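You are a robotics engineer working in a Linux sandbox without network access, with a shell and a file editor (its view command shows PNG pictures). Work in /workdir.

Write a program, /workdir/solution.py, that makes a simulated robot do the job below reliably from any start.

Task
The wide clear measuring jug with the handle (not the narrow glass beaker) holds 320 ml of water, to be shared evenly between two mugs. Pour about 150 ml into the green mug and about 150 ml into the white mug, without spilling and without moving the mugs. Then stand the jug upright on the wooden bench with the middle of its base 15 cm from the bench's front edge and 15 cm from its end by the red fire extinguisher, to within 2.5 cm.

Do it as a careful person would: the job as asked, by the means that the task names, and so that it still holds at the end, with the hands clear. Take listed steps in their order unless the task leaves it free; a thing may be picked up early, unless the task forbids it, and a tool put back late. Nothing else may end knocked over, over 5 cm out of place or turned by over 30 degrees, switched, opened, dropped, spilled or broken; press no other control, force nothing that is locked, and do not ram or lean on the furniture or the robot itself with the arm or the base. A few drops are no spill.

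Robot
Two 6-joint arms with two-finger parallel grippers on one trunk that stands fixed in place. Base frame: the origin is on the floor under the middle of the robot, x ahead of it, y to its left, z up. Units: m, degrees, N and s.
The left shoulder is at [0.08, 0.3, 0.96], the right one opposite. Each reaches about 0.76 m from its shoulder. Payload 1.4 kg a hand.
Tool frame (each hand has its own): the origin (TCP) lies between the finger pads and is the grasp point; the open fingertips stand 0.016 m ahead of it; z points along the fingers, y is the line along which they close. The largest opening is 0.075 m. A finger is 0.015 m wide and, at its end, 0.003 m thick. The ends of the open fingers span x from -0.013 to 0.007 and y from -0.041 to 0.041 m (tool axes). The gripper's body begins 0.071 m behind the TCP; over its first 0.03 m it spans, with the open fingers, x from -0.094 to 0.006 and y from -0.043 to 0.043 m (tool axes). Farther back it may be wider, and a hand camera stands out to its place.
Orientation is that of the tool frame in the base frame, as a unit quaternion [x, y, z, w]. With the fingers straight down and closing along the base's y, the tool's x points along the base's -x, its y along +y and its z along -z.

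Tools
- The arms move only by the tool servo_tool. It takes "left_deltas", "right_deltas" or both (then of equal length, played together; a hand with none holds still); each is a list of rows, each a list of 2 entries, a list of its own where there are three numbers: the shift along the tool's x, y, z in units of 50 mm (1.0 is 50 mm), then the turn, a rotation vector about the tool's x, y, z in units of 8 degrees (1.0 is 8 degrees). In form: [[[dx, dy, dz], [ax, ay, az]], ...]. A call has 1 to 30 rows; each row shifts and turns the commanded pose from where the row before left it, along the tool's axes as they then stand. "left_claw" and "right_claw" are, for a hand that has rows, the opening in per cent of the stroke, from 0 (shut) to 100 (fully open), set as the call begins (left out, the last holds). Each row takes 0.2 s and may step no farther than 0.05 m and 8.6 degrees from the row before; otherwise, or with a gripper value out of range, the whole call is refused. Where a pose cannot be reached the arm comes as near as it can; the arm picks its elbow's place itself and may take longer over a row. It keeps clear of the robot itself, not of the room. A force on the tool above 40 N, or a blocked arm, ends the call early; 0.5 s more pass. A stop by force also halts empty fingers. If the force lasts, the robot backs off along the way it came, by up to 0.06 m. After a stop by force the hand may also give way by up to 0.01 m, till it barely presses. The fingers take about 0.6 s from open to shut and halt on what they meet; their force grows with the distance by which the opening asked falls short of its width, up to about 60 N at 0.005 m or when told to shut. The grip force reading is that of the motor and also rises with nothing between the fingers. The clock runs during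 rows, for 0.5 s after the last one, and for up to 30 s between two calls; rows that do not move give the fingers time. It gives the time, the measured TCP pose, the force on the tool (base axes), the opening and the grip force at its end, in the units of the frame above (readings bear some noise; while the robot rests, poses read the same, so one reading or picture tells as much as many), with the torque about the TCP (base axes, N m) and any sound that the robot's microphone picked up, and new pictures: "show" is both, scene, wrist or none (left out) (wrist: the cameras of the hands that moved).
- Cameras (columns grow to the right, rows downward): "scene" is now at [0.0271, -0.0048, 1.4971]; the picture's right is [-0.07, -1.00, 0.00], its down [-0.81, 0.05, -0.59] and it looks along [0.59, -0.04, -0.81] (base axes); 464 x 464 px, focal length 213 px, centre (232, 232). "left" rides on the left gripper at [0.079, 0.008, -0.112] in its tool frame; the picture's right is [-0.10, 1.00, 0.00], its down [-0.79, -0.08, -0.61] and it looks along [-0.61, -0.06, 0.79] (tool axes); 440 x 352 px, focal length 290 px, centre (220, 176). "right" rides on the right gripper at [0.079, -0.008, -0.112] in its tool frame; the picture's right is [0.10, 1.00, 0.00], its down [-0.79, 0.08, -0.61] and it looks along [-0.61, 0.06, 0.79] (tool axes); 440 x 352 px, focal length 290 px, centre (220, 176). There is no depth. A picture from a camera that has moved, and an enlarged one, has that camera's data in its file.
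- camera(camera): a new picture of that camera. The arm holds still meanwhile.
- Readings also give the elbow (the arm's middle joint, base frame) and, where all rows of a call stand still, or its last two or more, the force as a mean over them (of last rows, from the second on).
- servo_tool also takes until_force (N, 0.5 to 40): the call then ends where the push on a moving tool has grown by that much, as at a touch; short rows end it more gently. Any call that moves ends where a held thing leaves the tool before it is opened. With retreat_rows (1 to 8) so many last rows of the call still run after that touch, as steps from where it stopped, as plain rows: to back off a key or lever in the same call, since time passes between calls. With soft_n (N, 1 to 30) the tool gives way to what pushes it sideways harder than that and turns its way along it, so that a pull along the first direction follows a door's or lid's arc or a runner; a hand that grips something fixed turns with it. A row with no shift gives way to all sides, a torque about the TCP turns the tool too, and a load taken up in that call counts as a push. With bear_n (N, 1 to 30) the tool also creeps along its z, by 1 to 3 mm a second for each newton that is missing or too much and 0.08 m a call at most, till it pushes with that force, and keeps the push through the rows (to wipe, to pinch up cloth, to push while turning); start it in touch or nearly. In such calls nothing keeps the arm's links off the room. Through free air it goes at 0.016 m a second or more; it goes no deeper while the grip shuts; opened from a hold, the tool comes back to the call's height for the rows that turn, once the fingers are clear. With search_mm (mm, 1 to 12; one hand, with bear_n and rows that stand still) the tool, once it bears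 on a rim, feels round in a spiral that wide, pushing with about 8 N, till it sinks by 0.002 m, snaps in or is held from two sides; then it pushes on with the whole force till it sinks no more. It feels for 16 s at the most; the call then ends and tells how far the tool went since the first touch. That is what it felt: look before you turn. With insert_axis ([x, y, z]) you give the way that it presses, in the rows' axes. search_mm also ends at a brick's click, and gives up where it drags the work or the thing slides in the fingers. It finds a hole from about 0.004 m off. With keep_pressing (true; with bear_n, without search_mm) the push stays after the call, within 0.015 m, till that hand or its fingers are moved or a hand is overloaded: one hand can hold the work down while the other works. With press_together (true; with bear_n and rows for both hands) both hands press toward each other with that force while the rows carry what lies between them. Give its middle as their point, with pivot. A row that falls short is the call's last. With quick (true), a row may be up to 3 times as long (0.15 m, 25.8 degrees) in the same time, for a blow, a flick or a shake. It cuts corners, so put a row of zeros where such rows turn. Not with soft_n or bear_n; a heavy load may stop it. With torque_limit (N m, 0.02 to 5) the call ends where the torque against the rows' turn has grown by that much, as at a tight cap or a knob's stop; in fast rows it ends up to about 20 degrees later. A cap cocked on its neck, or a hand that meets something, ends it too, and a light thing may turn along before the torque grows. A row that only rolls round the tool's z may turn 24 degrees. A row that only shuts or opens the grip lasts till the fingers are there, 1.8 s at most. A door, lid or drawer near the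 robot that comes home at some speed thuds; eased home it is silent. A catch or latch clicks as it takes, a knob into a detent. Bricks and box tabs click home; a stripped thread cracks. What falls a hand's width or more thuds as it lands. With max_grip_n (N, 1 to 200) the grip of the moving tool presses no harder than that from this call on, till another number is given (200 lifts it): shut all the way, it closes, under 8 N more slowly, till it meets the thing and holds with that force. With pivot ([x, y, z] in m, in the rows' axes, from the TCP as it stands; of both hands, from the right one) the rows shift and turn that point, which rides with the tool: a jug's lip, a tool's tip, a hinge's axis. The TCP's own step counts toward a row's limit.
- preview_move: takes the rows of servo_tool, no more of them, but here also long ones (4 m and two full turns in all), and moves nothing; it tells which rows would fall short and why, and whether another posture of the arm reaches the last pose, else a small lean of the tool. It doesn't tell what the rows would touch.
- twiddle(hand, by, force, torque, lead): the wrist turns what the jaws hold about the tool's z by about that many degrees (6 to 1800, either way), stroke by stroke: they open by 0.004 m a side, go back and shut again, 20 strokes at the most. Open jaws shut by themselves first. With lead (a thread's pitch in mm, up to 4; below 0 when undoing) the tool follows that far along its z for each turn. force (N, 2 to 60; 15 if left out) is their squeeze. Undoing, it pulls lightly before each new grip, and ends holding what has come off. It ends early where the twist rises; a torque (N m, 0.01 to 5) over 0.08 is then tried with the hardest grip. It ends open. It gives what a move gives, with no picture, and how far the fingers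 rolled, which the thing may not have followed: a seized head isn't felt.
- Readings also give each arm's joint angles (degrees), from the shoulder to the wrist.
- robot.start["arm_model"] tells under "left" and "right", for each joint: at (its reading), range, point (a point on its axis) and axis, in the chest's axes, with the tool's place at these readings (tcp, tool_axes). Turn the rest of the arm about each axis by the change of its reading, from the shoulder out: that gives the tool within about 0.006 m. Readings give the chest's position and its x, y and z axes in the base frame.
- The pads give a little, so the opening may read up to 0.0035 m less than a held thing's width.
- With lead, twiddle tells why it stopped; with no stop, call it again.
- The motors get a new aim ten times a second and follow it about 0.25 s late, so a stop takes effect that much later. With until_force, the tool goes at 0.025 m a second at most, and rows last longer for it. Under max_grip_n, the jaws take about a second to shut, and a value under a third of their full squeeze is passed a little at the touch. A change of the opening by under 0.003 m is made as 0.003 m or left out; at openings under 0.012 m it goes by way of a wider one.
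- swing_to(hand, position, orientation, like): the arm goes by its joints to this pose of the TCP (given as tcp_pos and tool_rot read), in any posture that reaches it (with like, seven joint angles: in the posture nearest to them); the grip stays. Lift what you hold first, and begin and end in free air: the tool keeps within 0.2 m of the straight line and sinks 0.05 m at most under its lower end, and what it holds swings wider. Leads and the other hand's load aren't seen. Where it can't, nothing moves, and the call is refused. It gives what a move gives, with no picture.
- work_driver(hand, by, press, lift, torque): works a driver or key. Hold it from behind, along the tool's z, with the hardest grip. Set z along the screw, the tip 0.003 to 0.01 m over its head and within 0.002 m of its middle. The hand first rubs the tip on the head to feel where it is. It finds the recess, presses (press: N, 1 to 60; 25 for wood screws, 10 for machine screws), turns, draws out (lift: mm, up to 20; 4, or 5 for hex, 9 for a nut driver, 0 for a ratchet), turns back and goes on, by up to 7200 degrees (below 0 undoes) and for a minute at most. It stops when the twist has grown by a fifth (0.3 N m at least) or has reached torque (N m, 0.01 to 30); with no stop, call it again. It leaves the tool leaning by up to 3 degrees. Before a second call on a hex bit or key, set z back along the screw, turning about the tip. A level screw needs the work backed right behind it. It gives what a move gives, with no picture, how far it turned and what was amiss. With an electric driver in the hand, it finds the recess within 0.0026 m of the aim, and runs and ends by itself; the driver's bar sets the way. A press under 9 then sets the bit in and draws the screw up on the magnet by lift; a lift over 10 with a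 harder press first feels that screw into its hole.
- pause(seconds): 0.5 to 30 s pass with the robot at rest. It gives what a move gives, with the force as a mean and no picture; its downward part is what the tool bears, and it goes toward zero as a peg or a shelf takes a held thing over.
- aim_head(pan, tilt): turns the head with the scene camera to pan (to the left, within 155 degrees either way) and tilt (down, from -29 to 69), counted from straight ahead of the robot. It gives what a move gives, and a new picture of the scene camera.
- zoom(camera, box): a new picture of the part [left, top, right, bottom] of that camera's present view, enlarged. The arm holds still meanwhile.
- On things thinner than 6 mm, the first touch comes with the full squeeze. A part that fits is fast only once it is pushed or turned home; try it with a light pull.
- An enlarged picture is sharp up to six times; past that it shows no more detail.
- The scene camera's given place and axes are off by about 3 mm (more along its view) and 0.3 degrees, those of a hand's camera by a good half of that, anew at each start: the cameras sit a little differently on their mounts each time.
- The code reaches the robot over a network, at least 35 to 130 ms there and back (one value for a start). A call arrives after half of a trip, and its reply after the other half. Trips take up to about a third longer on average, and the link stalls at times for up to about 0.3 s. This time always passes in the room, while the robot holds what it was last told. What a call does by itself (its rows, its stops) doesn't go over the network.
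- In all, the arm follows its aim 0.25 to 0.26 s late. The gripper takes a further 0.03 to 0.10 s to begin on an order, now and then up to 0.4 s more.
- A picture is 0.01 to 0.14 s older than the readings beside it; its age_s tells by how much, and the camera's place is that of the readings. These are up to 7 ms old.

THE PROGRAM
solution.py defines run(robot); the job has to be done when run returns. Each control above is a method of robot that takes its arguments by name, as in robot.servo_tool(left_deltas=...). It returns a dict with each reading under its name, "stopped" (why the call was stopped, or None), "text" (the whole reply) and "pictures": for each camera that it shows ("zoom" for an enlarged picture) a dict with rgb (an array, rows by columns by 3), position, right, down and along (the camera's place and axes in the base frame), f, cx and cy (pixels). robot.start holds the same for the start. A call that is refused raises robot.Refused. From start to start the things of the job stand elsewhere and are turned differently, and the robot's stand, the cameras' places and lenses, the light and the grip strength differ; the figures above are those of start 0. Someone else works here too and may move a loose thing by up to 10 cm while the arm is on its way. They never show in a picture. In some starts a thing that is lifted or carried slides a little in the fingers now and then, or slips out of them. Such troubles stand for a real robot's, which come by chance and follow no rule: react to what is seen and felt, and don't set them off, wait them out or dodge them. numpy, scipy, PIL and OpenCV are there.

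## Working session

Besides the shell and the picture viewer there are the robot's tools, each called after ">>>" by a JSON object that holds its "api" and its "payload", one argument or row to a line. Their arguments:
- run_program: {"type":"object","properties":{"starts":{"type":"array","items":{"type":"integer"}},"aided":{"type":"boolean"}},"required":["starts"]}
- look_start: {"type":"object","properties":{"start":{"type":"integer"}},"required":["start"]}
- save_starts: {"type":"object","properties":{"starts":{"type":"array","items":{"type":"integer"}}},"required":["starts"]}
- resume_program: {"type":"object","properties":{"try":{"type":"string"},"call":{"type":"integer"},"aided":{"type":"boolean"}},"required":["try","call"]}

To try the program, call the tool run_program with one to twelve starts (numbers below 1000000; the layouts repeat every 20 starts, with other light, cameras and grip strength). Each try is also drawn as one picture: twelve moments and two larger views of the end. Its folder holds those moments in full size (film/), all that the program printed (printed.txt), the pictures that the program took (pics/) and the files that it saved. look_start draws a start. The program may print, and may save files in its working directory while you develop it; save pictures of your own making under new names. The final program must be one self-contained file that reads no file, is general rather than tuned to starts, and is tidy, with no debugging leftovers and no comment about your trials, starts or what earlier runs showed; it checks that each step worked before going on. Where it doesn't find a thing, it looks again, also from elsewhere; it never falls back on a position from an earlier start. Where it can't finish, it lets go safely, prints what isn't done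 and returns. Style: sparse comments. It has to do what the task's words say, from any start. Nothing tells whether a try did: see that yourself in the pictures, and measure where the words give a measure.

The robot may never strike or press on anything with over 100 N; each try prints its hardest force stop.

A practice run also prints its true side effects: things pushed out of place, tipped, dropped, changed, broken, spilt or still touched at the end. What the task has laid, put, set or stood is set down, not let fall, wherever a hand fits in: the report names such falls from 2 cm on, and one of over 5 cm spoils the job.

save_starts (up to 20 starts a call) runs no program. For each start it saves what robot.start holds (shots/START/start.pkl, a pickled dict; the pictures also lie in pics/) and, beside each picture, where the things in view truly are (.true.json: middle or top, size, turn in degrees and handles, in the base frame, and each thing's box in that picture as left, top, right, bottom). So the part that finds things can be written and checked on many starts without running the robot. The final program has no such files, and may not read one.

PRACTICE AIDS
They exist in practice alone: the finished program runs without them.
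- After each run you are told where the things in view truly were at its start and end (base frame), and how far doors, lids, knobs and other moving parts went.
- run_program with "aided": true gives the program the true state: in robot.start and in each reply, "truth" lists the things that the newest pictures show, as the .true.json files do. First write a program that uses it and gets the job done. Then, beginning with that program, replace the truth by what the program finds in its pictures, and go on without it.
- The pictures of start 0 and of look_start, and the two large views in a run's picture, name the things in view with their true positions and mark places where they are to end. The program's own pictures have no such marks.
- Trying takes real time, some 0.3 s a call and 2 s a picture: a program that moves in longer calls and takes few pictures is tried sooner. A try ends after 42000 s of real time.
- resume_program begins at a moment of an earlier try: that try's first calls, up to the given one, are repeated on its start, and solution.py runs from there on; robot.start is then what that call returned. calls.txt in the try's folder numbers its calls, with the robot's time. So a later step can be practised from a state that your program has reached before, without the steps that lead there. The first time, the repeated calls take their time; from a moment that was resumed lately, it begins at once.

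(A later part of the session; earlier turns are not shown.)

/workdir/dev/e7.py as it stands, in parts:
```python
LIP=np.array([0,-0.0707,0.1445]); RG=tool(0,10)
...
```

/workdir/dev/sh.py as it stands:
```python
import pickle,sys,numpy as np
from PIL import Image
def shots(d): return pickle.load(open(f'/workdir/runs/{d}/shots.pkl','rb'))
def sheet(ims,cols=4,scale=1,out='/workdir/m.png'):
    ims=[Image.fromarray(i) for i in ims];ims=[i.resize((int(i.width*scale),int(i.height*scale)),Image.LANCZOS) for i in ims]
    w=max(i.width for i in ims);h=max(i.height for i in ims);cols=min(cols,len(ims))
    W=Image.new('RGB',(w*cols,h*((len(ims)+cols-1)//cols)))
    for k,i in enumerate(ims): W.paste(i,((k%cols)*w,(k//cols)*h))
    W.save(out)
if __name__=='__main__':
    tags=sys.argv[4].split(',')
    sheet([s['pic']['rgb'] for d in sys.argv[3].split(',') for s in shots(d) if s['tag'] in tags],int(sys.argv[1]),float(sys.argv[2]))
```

View /workdir/m1.png

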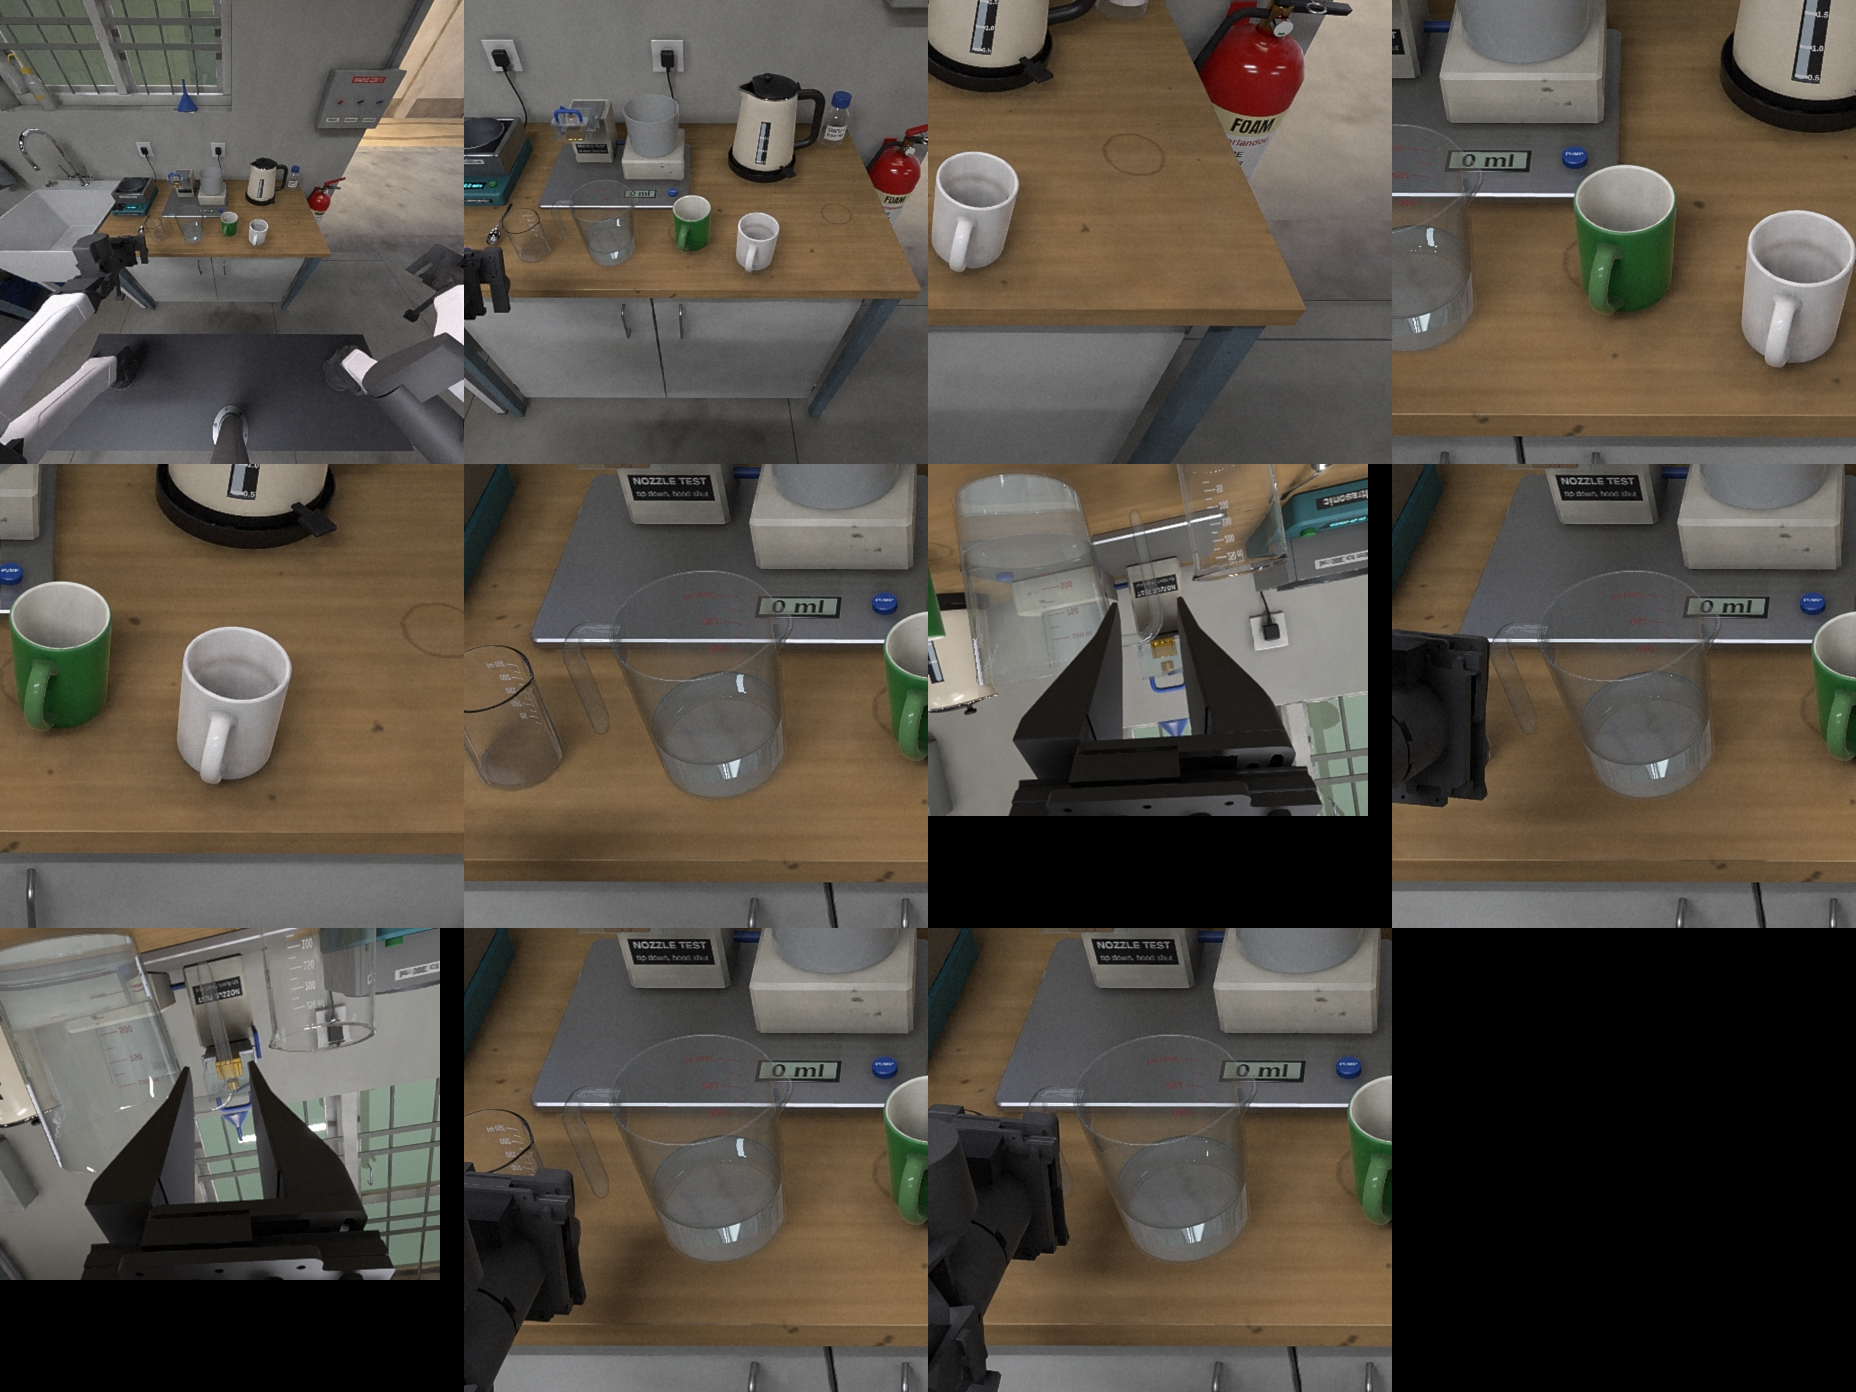

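View /workdir/m2.png

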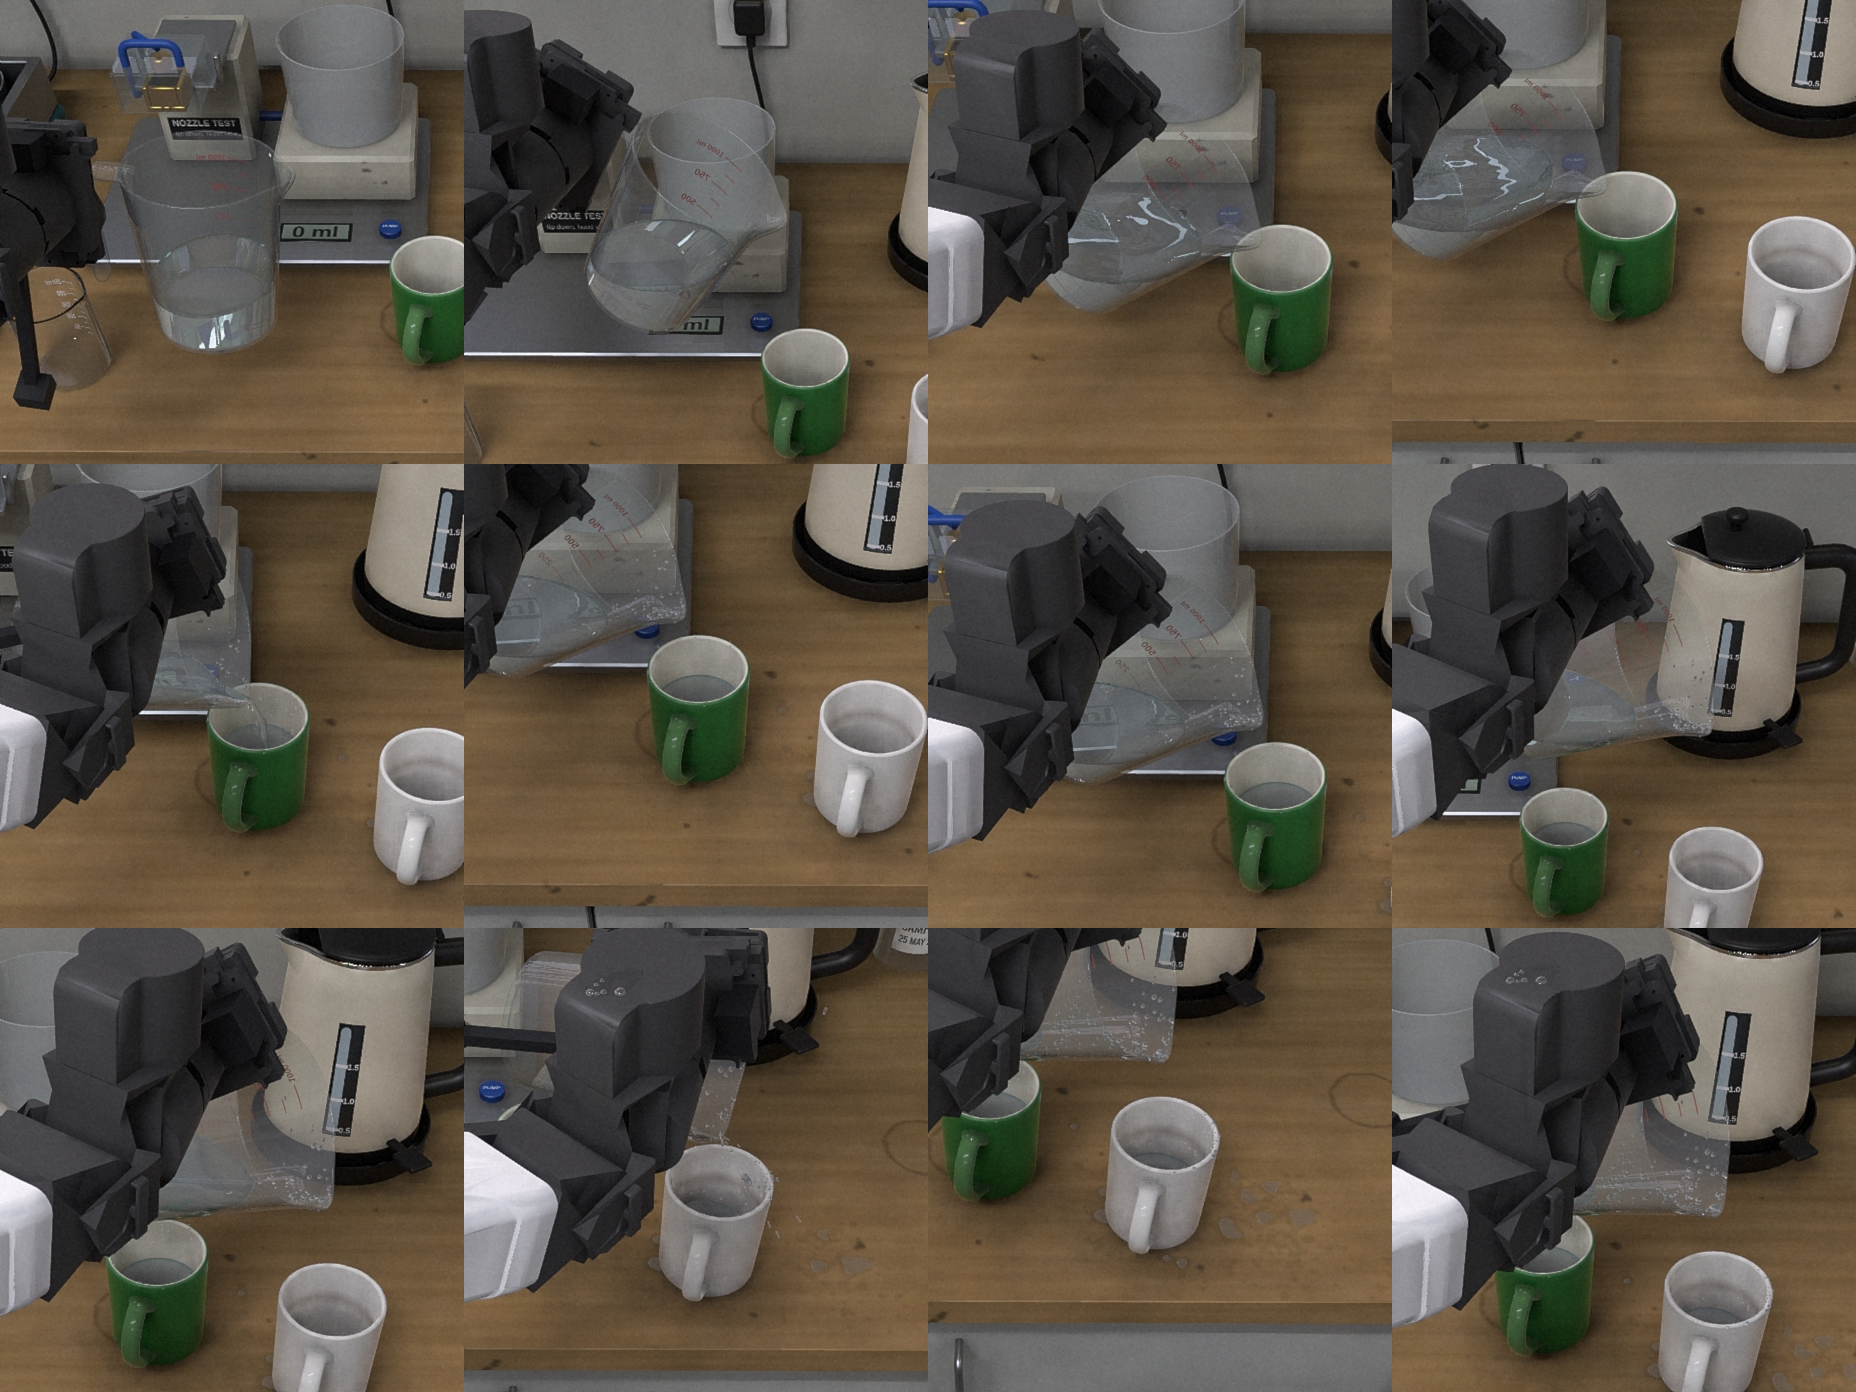

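```bash
cd /workdir; cat > dev/ev.py <<'E'
import numpy as np,cv2,sys
sys.path.insert(0,'/workdir/dev')
from sh import shots,sheet
K=12
def kernels(s=1.1,l=4.0):
    y,x=np.mgrid[-11:12,-11:12];out=[]
    for a in np.arange(K)*np.pi/K:
        n=x*np.cos(a)+y*np.sin(a);t=-x*np.sin(a)+y*np.cos(a)
        g=np.exp(-n*n/2/s/s-t*t/2/l/l)
        r=(1-n*n/s/s)*g;r-=g*r.sum()/g.sum();e=n*g
        out.append((np.float32(r/np.linalg.norm(r)),np.float32(e/np.linalg.norm(e))))
    return out
KS=kernels()
def ev(rgb):
    f=rgb.astype(np.float32);g=f.mean(2)
    R=np.stack([cv2.filter2D(g,-1,r) for r,e in KS]);E=np.stack([cv2.filter2D(g,-1,e) for r,e in KS])
    sr=1.48*np.median(abs(R));se=1.48*np.median(abs(E))
    red=f[...,0]-2*f[...,1]+f[...,2]
    red=cv2.GaussianBlur(red,(0,0),.8)-cv2.medianBlur(np.uint8(np.clip(red+128,0,255)),15).astype(np.float32)+128
    print(sr,se,1.48*np.median(abs(red)))
    return R/sr,E/se,red
if __name__=='__main__':
    ims=[]
    for s in shots(sys.argv[1]):
        if s['tag'] in sys.argv[2].split(','):
            R,E,red=ev(s['pic']['rgb'])
            u=lambda a:np.uint8(np.clip(a,0,255))
            ims+=[s['pic']['rgb'],np.dstack([u(R.max(0)*25),u(R.max(0)*25),u((-R).max(0)*25)]),np.dstack([u(abs(E).max(0)*25)]*3),np.dstack([u(red*8)]*3)]
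    sheet(ims,4)
E
python3 dev/ev.py 010_start2 pre11,ready0,ready1,hand
```

```text
3.4428833 7.561004 1.1000127
3.3505936 6.7357697 1.2799485
3.4962301 7.162867 1.2932612
3.5304337 6.4858246 1.2678665
```

View /workdir/m.png

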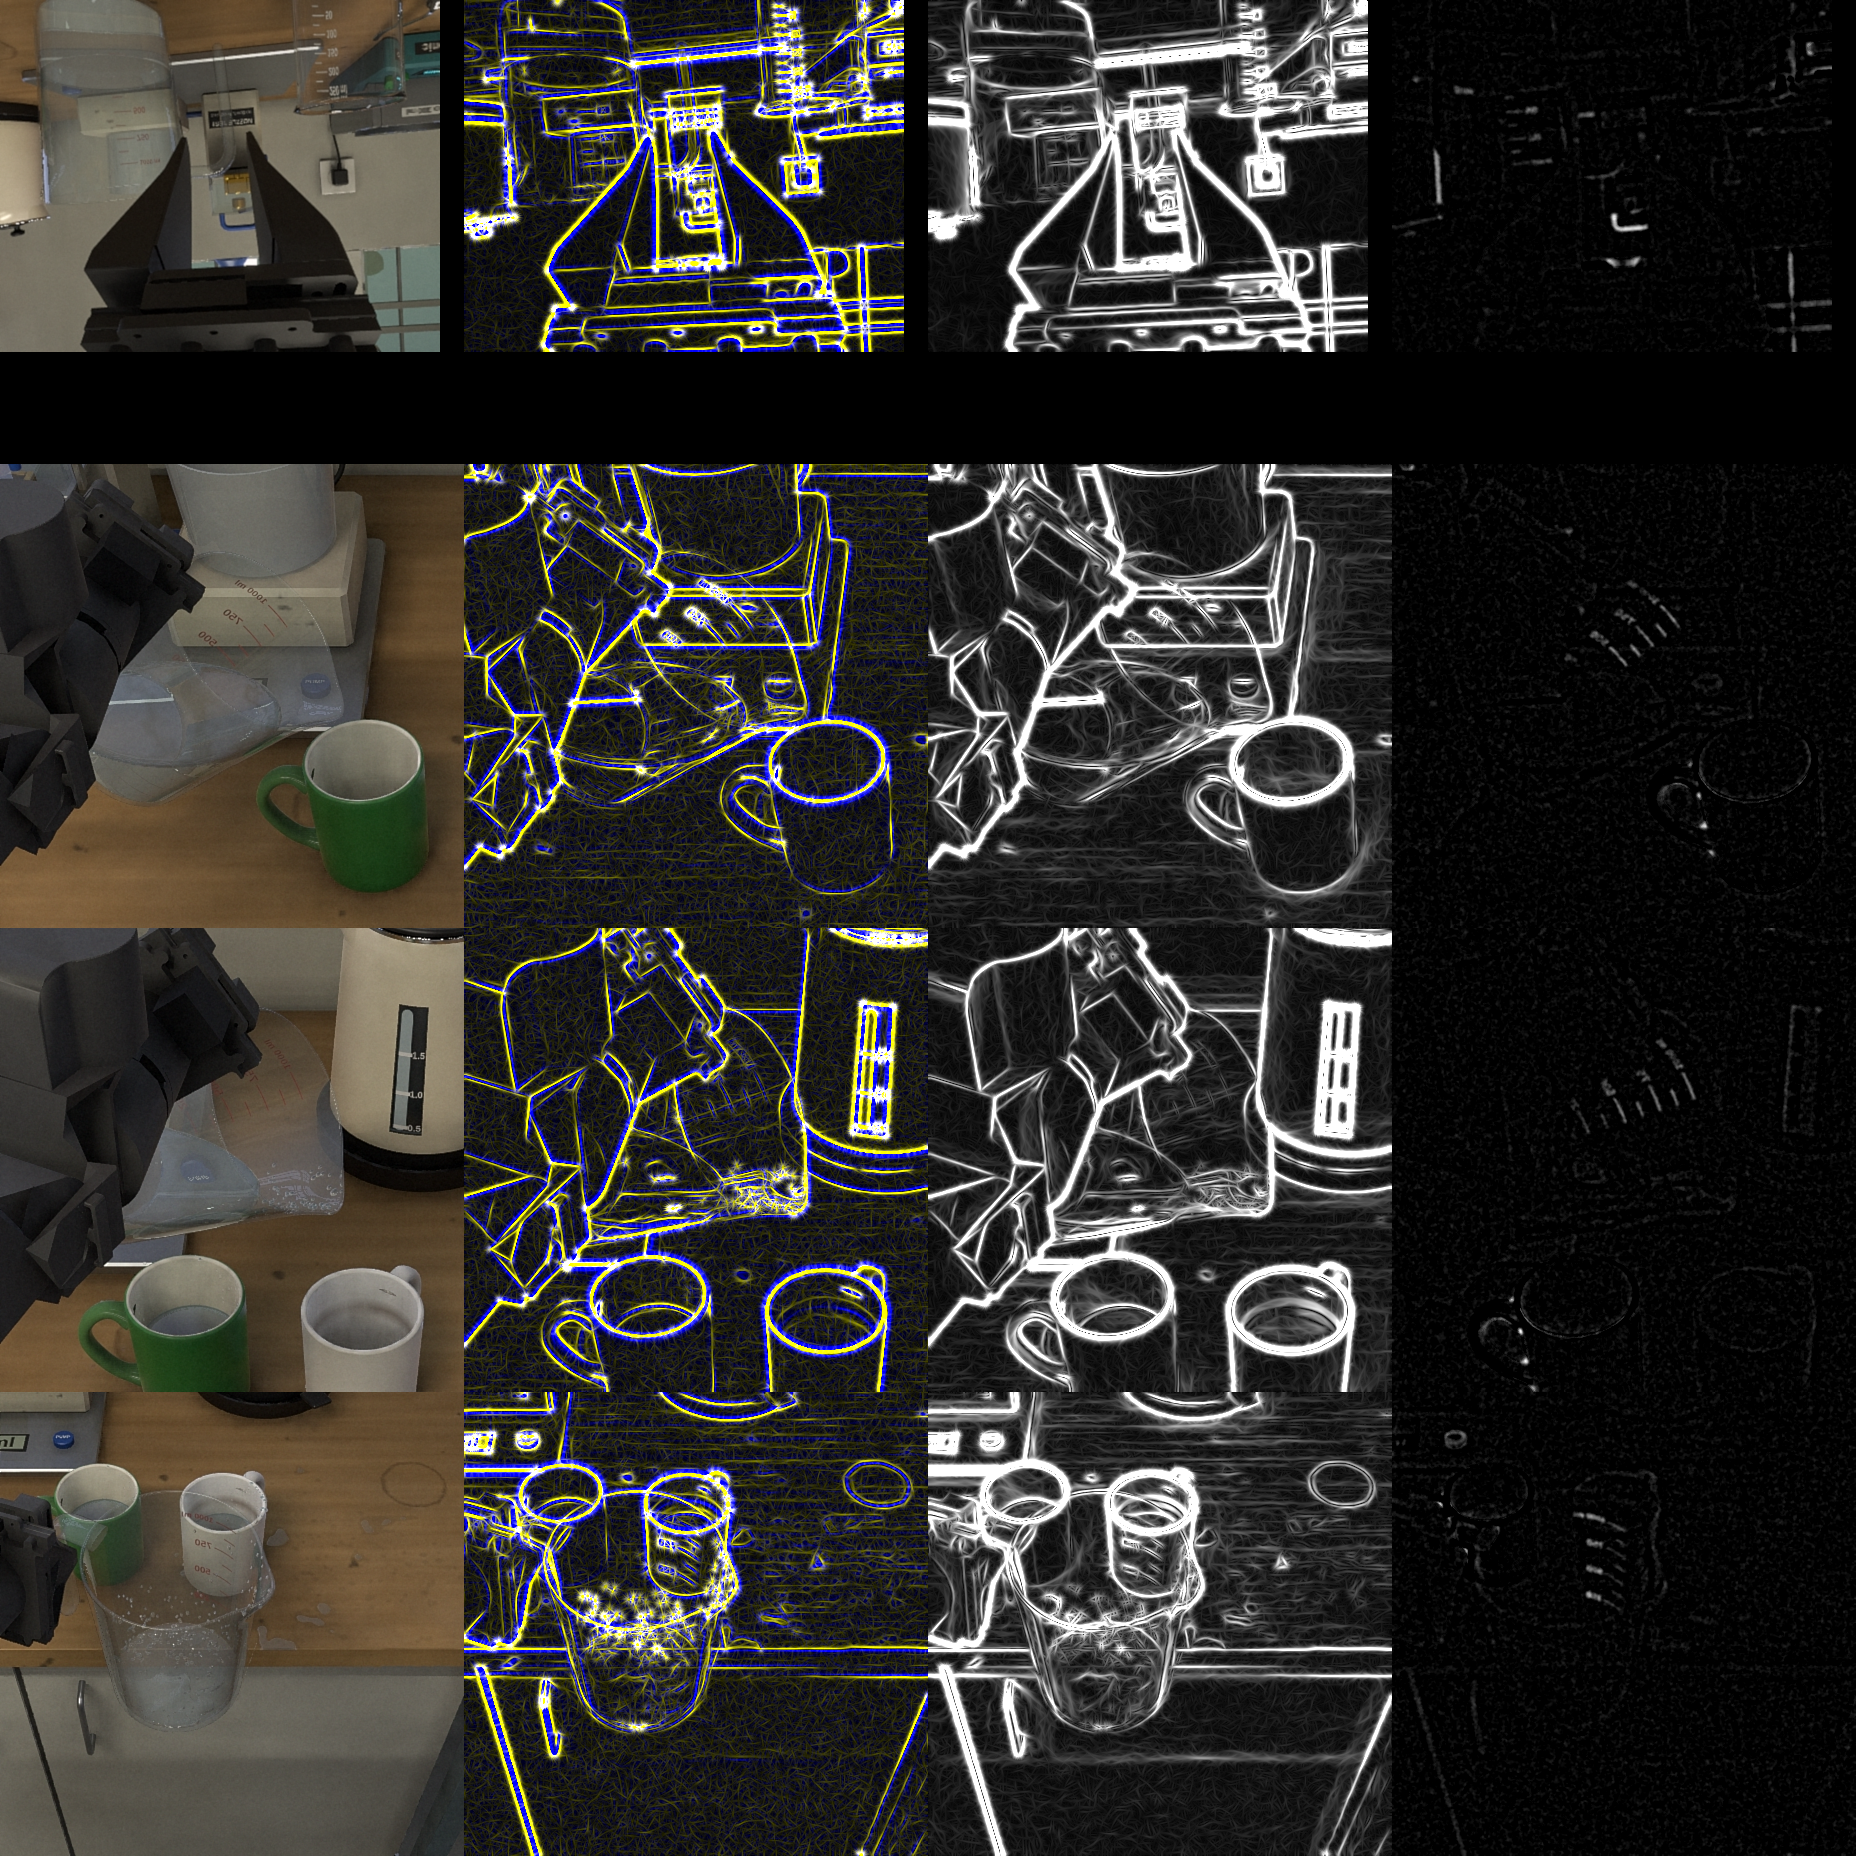

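```bash
cd /workdir
cat > dev/fit.py <<'E'
import numpy as np,cv2
from scipy.spatial.transform import Rotation as Rot
def rot(ax,deg): return Rot.from_euler(ax,deg,degrees=True).as_matrix()
def project(pic,P):
    d=np.asarray(P)-pic['position'];z=d@pic['along']
    return np.stack([pic['cx']+pic['f']*(d@pic['right'])/z,pic['cy']+pic['f']*(d@pic['down'])/z],-1)
JUG_H=.1445
def wall(a,z):
    a,z=np.broadcast_arrays(np.radians(a),z)
    r=.0502+.063*z+.0115*np.exp(-((np.mod(a+np.pi,2*np.pi)-np.pi)/.297)**2)*np.clip((z-.11)/(JUG_H-.11),0,1)
    return np.stack([r*np.sin(a),-r*np.cos(a),z],-1)
RIM=wall(np.r_[-180:-30:6,-30:30:4,30:180:6],JUG_H)
def marks():
    pts=[]
    for i,z in enumerate((.1221,.109,.0958,.0817,.0676,.0523)):
        pts+=[(a,z) for a in np.arange(69,78.5 if i%2 else 86,2.7)]
        if i%2==0: pts+=[(a,z+dz) for a in np.arange(90,102 if i else 112,3.6) for dz in(-.0014,.0014)]
    return wall(*np.array(pts).T)
MARKS=marks()
BAR=[np.array([[0,y,z] for z in np.linspace(.04,.12,10)]) for y in (.0965,)]
K=12
def line_filters():
    y,x=np.mgrid[-11:12,-11:12]
    for a in np.arange(K)*np.pi/K:
        n=(x*np.cos(a)+y*np.sin(a))/1.1;t=(y*np.cos(a)-x*np.sin(a))/4
        g=np.exp(-(n*n+t*t)/2);r=(1-n*n)*g;r-=g*r.sum()/g.sum()
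        yield np.float32(r/np.linalg.norm(r)),np.float32(n*g/np.linalg.norm(n*g))
def blur(a,s): return cv2.GaussianBlur(a,(0,0),s)
BLURS=(7,3.5,1.6,.5)
def evidence(rgb):
    f=rgb.astype(np.float32);g=f.mean(2)
    ridge,step=(np.stack([cv2.filter2D(g,-1,k) for k in ks]) for ks in zip(*line_filters()))
    ridge/=1.48*np.median(abs(ridge));step/=1.48*np.median(abs(step))
    power=ridge**2+step**2
    busy=blur(power.mean(0),2.5)
    bright=np.maximum(ridge,0)**2;bright=bright/(bright+6+.7*busy)
    edge=power/(power+8+1.5*busy)
    red=f[...,0]-2*f[...,1]+f[...,2]
    red=blur(red,.8)+128-cv2.medianBlur(np.uint8(np.clip(red+128,0,255)),15)
    red=np.maximum(red/(1.48*np.median(abs(red))),0)**2;red=red/(red+20)
    out=[]
    for s in BLURS:
        gain=np.sqrt(1+s*s/2)
        lv=lambda st:np.vstack([np.pad((blur(m,s)-blur(m,2.5*s+4))*gain,2) for m in st])
        out.append((lv(bright),lv(edge),lv([red])))
    return out
def score(pic,ev,O,R,parts=False):
    cam=np.array([pic['right'],pic['down'],pic['along']]);H,W=pic['rgb'].shape[:2]
    A=np.float32(cam@R);b=np.float32((O-pic['position'])@cam.T)[:,None]
    def px(P):
        q=np.float32(P)@A.transpose(0,2,1)+b
        return pic['cx']-.5+pic['f']*q[...,0]/q[...,2],pic['cy']-.5+pic['f']*q[...,1]/q[...,2]
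    def look(m,P,line=True):
        u,v=px(P);k=0
        if line: k=np.round(np.arctan2(-np.gradient(u,axis=1),np.gradient(v,axis=1))*(K/np.pi))%K
        return cv2.remap(m,np.float32(np.clip(u,-2,W+1)+2),np.float32(np.clip(v,-2,H+1)+2+k*(H+4)),cv2.INTER_LINEAR).mean(1)
    eye=np.einsum('nji,nj->ni',R,pic['position']-O)
    face=np.degrees(np.arctan2(eye[:,0],-eye[:,1]))[:,None]
    half=np.degrees(np.arccos(np.clip((.0502+.063*eye[:,2])/np.hypot(eye[:,0],eye[:,1]),-1,1)))[:,None]
    z=np.linspace(.012,.11,14)
    sides=look(ev[1],wall(face+half,z))+look(ev[1],wall(face-half,z))
    foot=look(ev[1],wall(face+np.linspace(-70,70,16),.002))
    s=np.array([look(ev[0],RIM),look(ev[2],MARKS,False),sides,foot])
    if parts: return s
    return np.array([1.2,1,.25,.2])@s
MID=np.array([0,0,.1])
def fit(pic,O,R,st,sr,ev=None,n=12000,modes=8,seed=0):
    ev=ev or evidence(pic['rgb']);rng=np.random.default_rng(seed)
    sig=np.r_[np.ones(3)*st,np.radians(sr)*np.ones(3)]
    def pose(x):
        Q=Rot.from_rotvec(x[:,3:]*sig[3:]).as_matrix()@R
        return O+R@MID+x[:,:3]*sig[:3]-Q@MID,Q
    f=lambda x,l:score(pic,ev[l],*pose(x))-.004*(x*x).sum(1)
    x=rng.normal(size=(n,6));s=f(x,0)
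    probe=np.array([RIM[0],RIM[34],[0,0,0]])
    x=x[np.argsort(-s)[:400]];o,Q=pose(x);uv=project(pic,o[:,None]+probe@Q.transpose(0,2,1)).reshape(len(x),-1)
    J=np.linalg.lstsq(np.c_[x,np.ones(len(x))],uv,rcond=None)[0][:6]
    res=[];free=np.ones(len(x),bool)
    for _ in range(modes):
        if not free.any(): break
        i=np.argmax(free);free&=abs(uv-uv[i]).max(1)>18;m=x[i]
        C=np.linalg.inv(J@J.T/9**2+2*np.eye(6))
        for l in (0,1,1,1,1,2,2,2,2,3,3,3,3):
            y=rng.multivariate_normal(m,C,200);y[0]=m;s=f(y,l);e=y[np.argsort(-s)[:20]]
            C=.4*C+.6*(e-m).T@(e-m)/20;m=e.mean(0)
        res.append((f(m[None],3)[0],m))
    res.sort(key=lambda r:-r[0])
    o,Q=pose(res[0][1][None])
    return o[0],Q[0],res[0][0],[round(float(r[0]),2) for r in res],score(pic,ev[3],o,Q,True)[:,0]
def draw(pic,O,R,z=1):
    im=cv2.resize(pic['rgb'],None,fx=z,fy=z,interpolation=cv2.INTER_CUBIC)
    eye=R.T@(pic['position']-O);face=np.degrees(np.arctan2(eye[0],-eye[1]));half=np.degrees(np.arccos(np.clip((.0502+.063*eye[2])/np.hypot(*eye[:2]),-1,1)))
    zz=np.linspace(.012,.11,14)
    for P,c in((RIM,(0,255,0)),(MARKS[::3],(0,255,255)),(wall(face+half,zz),(255,255,0)),(wall(face-half,zz),(255,255,0)),(wall(face+np.linspace(-70,70,16),.002),(255,255,0)),(BAR[0],(255,0,255))):
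        for u,v in project(pic,O+P@R.T)*z-.5: cv2.circle(im,(int(u*16),int(v*16)),12,c,-1,cv2.LINE_AA,4)
    return im
E
cat > dev/t1.py <<'E'
import sys,time;sys.path.insert(0,'/workdir/dev')
from fit import *;from sh import *
np.set_printoptions(precision=2,suppress=True,linewidth=170)
rng=np.random.default_rng(1);ims=[];LIP=np.array([0,-.0707,.1445])
for d in sys.argv[1].split(','):
  for s in shots(d):
    if 'prior' not in s: continue
    O,R=s['true'];t=time.time()
    R0=Rot.from_rotvec(rng.normal(size=3)*np.radians(2.5)).as_matrix()@R;O0=O+R@MID+rng.normal(size=3)*.008-R0@MID
    o,r,sc,al,parts=fit(s['pic'],O0,R0,.014,4)
    print(d,'%-7s'%s['tag'],np.round((o+r@LIP-O-R@LIP)*1000),np.round(np.degrees(Rot.from_matrix(r@R.T).as_rotvec()),1),'tilt %.1f'%(np.degrees(np.arccos(r[2,2])-np.arccos(R[2,2]))),al,parts,'%.1fs'%(time.time()-t))
    ims.append(draw(s['pic'],o,r))
sheet(ims[:16],4)
E
python3 dev/t1.py 010_start2
```

```text
010_start2 lifted  [ 8.  9. -6.] [1.2 0.1 0.1] tilt 0.4 [1.26, 1.26, 1.26] [0.58 0.47 0.23 0.18] 1.0s
010_start2 up      [ 3.  8. -0.] [ 0.4  0.4 -0.2] tilt 0.5 [1.33, 1.33, 1.33, 1.33, 1.33, 1.33, 1.33] [0.6  0.48 0.41 0.19] 0.9s
010_start2 mid0    [ 8.  9. -3.] [ 0.3 -0.1 -0.1] tilt 0.3 [1.11, 1.11, 1.11, 1.11, 1.11] [0.48 0.42 0.34 0.18] 0.8s
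010_start2 ready0  [ 3.  8. -0.] [ 0.5 -0.7  0.1] tilt 0.6 [0.88, 0.87, 0.87, 0.87, 0.87] [0.32 0.42 0.25 0.03] 1.0s
010_start2 after0  [3. 8. 1.] [ 0.2 -0.8 -0.3] tilt 0.3 [0.85, 0.85, 0.84, 0.84, 0.84, 0.84, 0.35, 0.35] [0.3  0.46 0.15 0.05] 0.9s
010_start2 mid1    [ 5.  8. -2.] [ 1.4 -0.8 -0.8] tilt 1.6 [0.97, 0.96, 0.96, 0.9, 0.9, 0.9, 0.85] [0.33 0.5  0.28 0.04] 0.9s
010_start2 ready1  [ 2.  7. -0.] [ 1.  -1.  -0.8] tilt 1.3 [0.95, 0.95, 0.95, 0.94, 0.94, 0.94, 0.94, 0.38] [ 0.35  0.44  0.42 -0.02] 1.0s
010_start2 after1  [5. 6. 1.] [-0.5  0.8 -1. ] tilt -0.8 [0.73, 0.73, 0.73, 0.73, 0.73, 0.65, 0.34, 0.32] [ 0.29  0.34  0.19 -0.01] 0.9s
010_start2 hand    [ 4.  6. -1.] [ 0.1 -0.1 -0.2] tilt 0.1 [1.14, 1.14, 1.14, 1.14, 1.14, 1.14] [0.52 0.4  0.42 0.12] 0.9s
010_start2 taken   [ 8.  5. -7.] [ 2.4  1.4 -1. ] tilt 0.1 [0.89, 0.89, 0.89, 0.89, 0.89, 0.89, 0.89, 0.42] [0.4  0.29 0.51 0.05] 0.9s
010_start2 hover   [5. 2. 0.] [2.3 1.4 0.3] tilt 2.7 [0.88, 0.88, 0.88, 0.88, 0.87, 0.87] [0.48 0.23 0.18 0.21] 0.9s
010_start2 down    [ 9.  2. -4.] [2.8 0.6 0.7] tilt 2.8 [0.83, 0.83, 0.83, 0.83, 0.83, 0.78] [0.43 0.22 0.38 0.04] 0.8s
```

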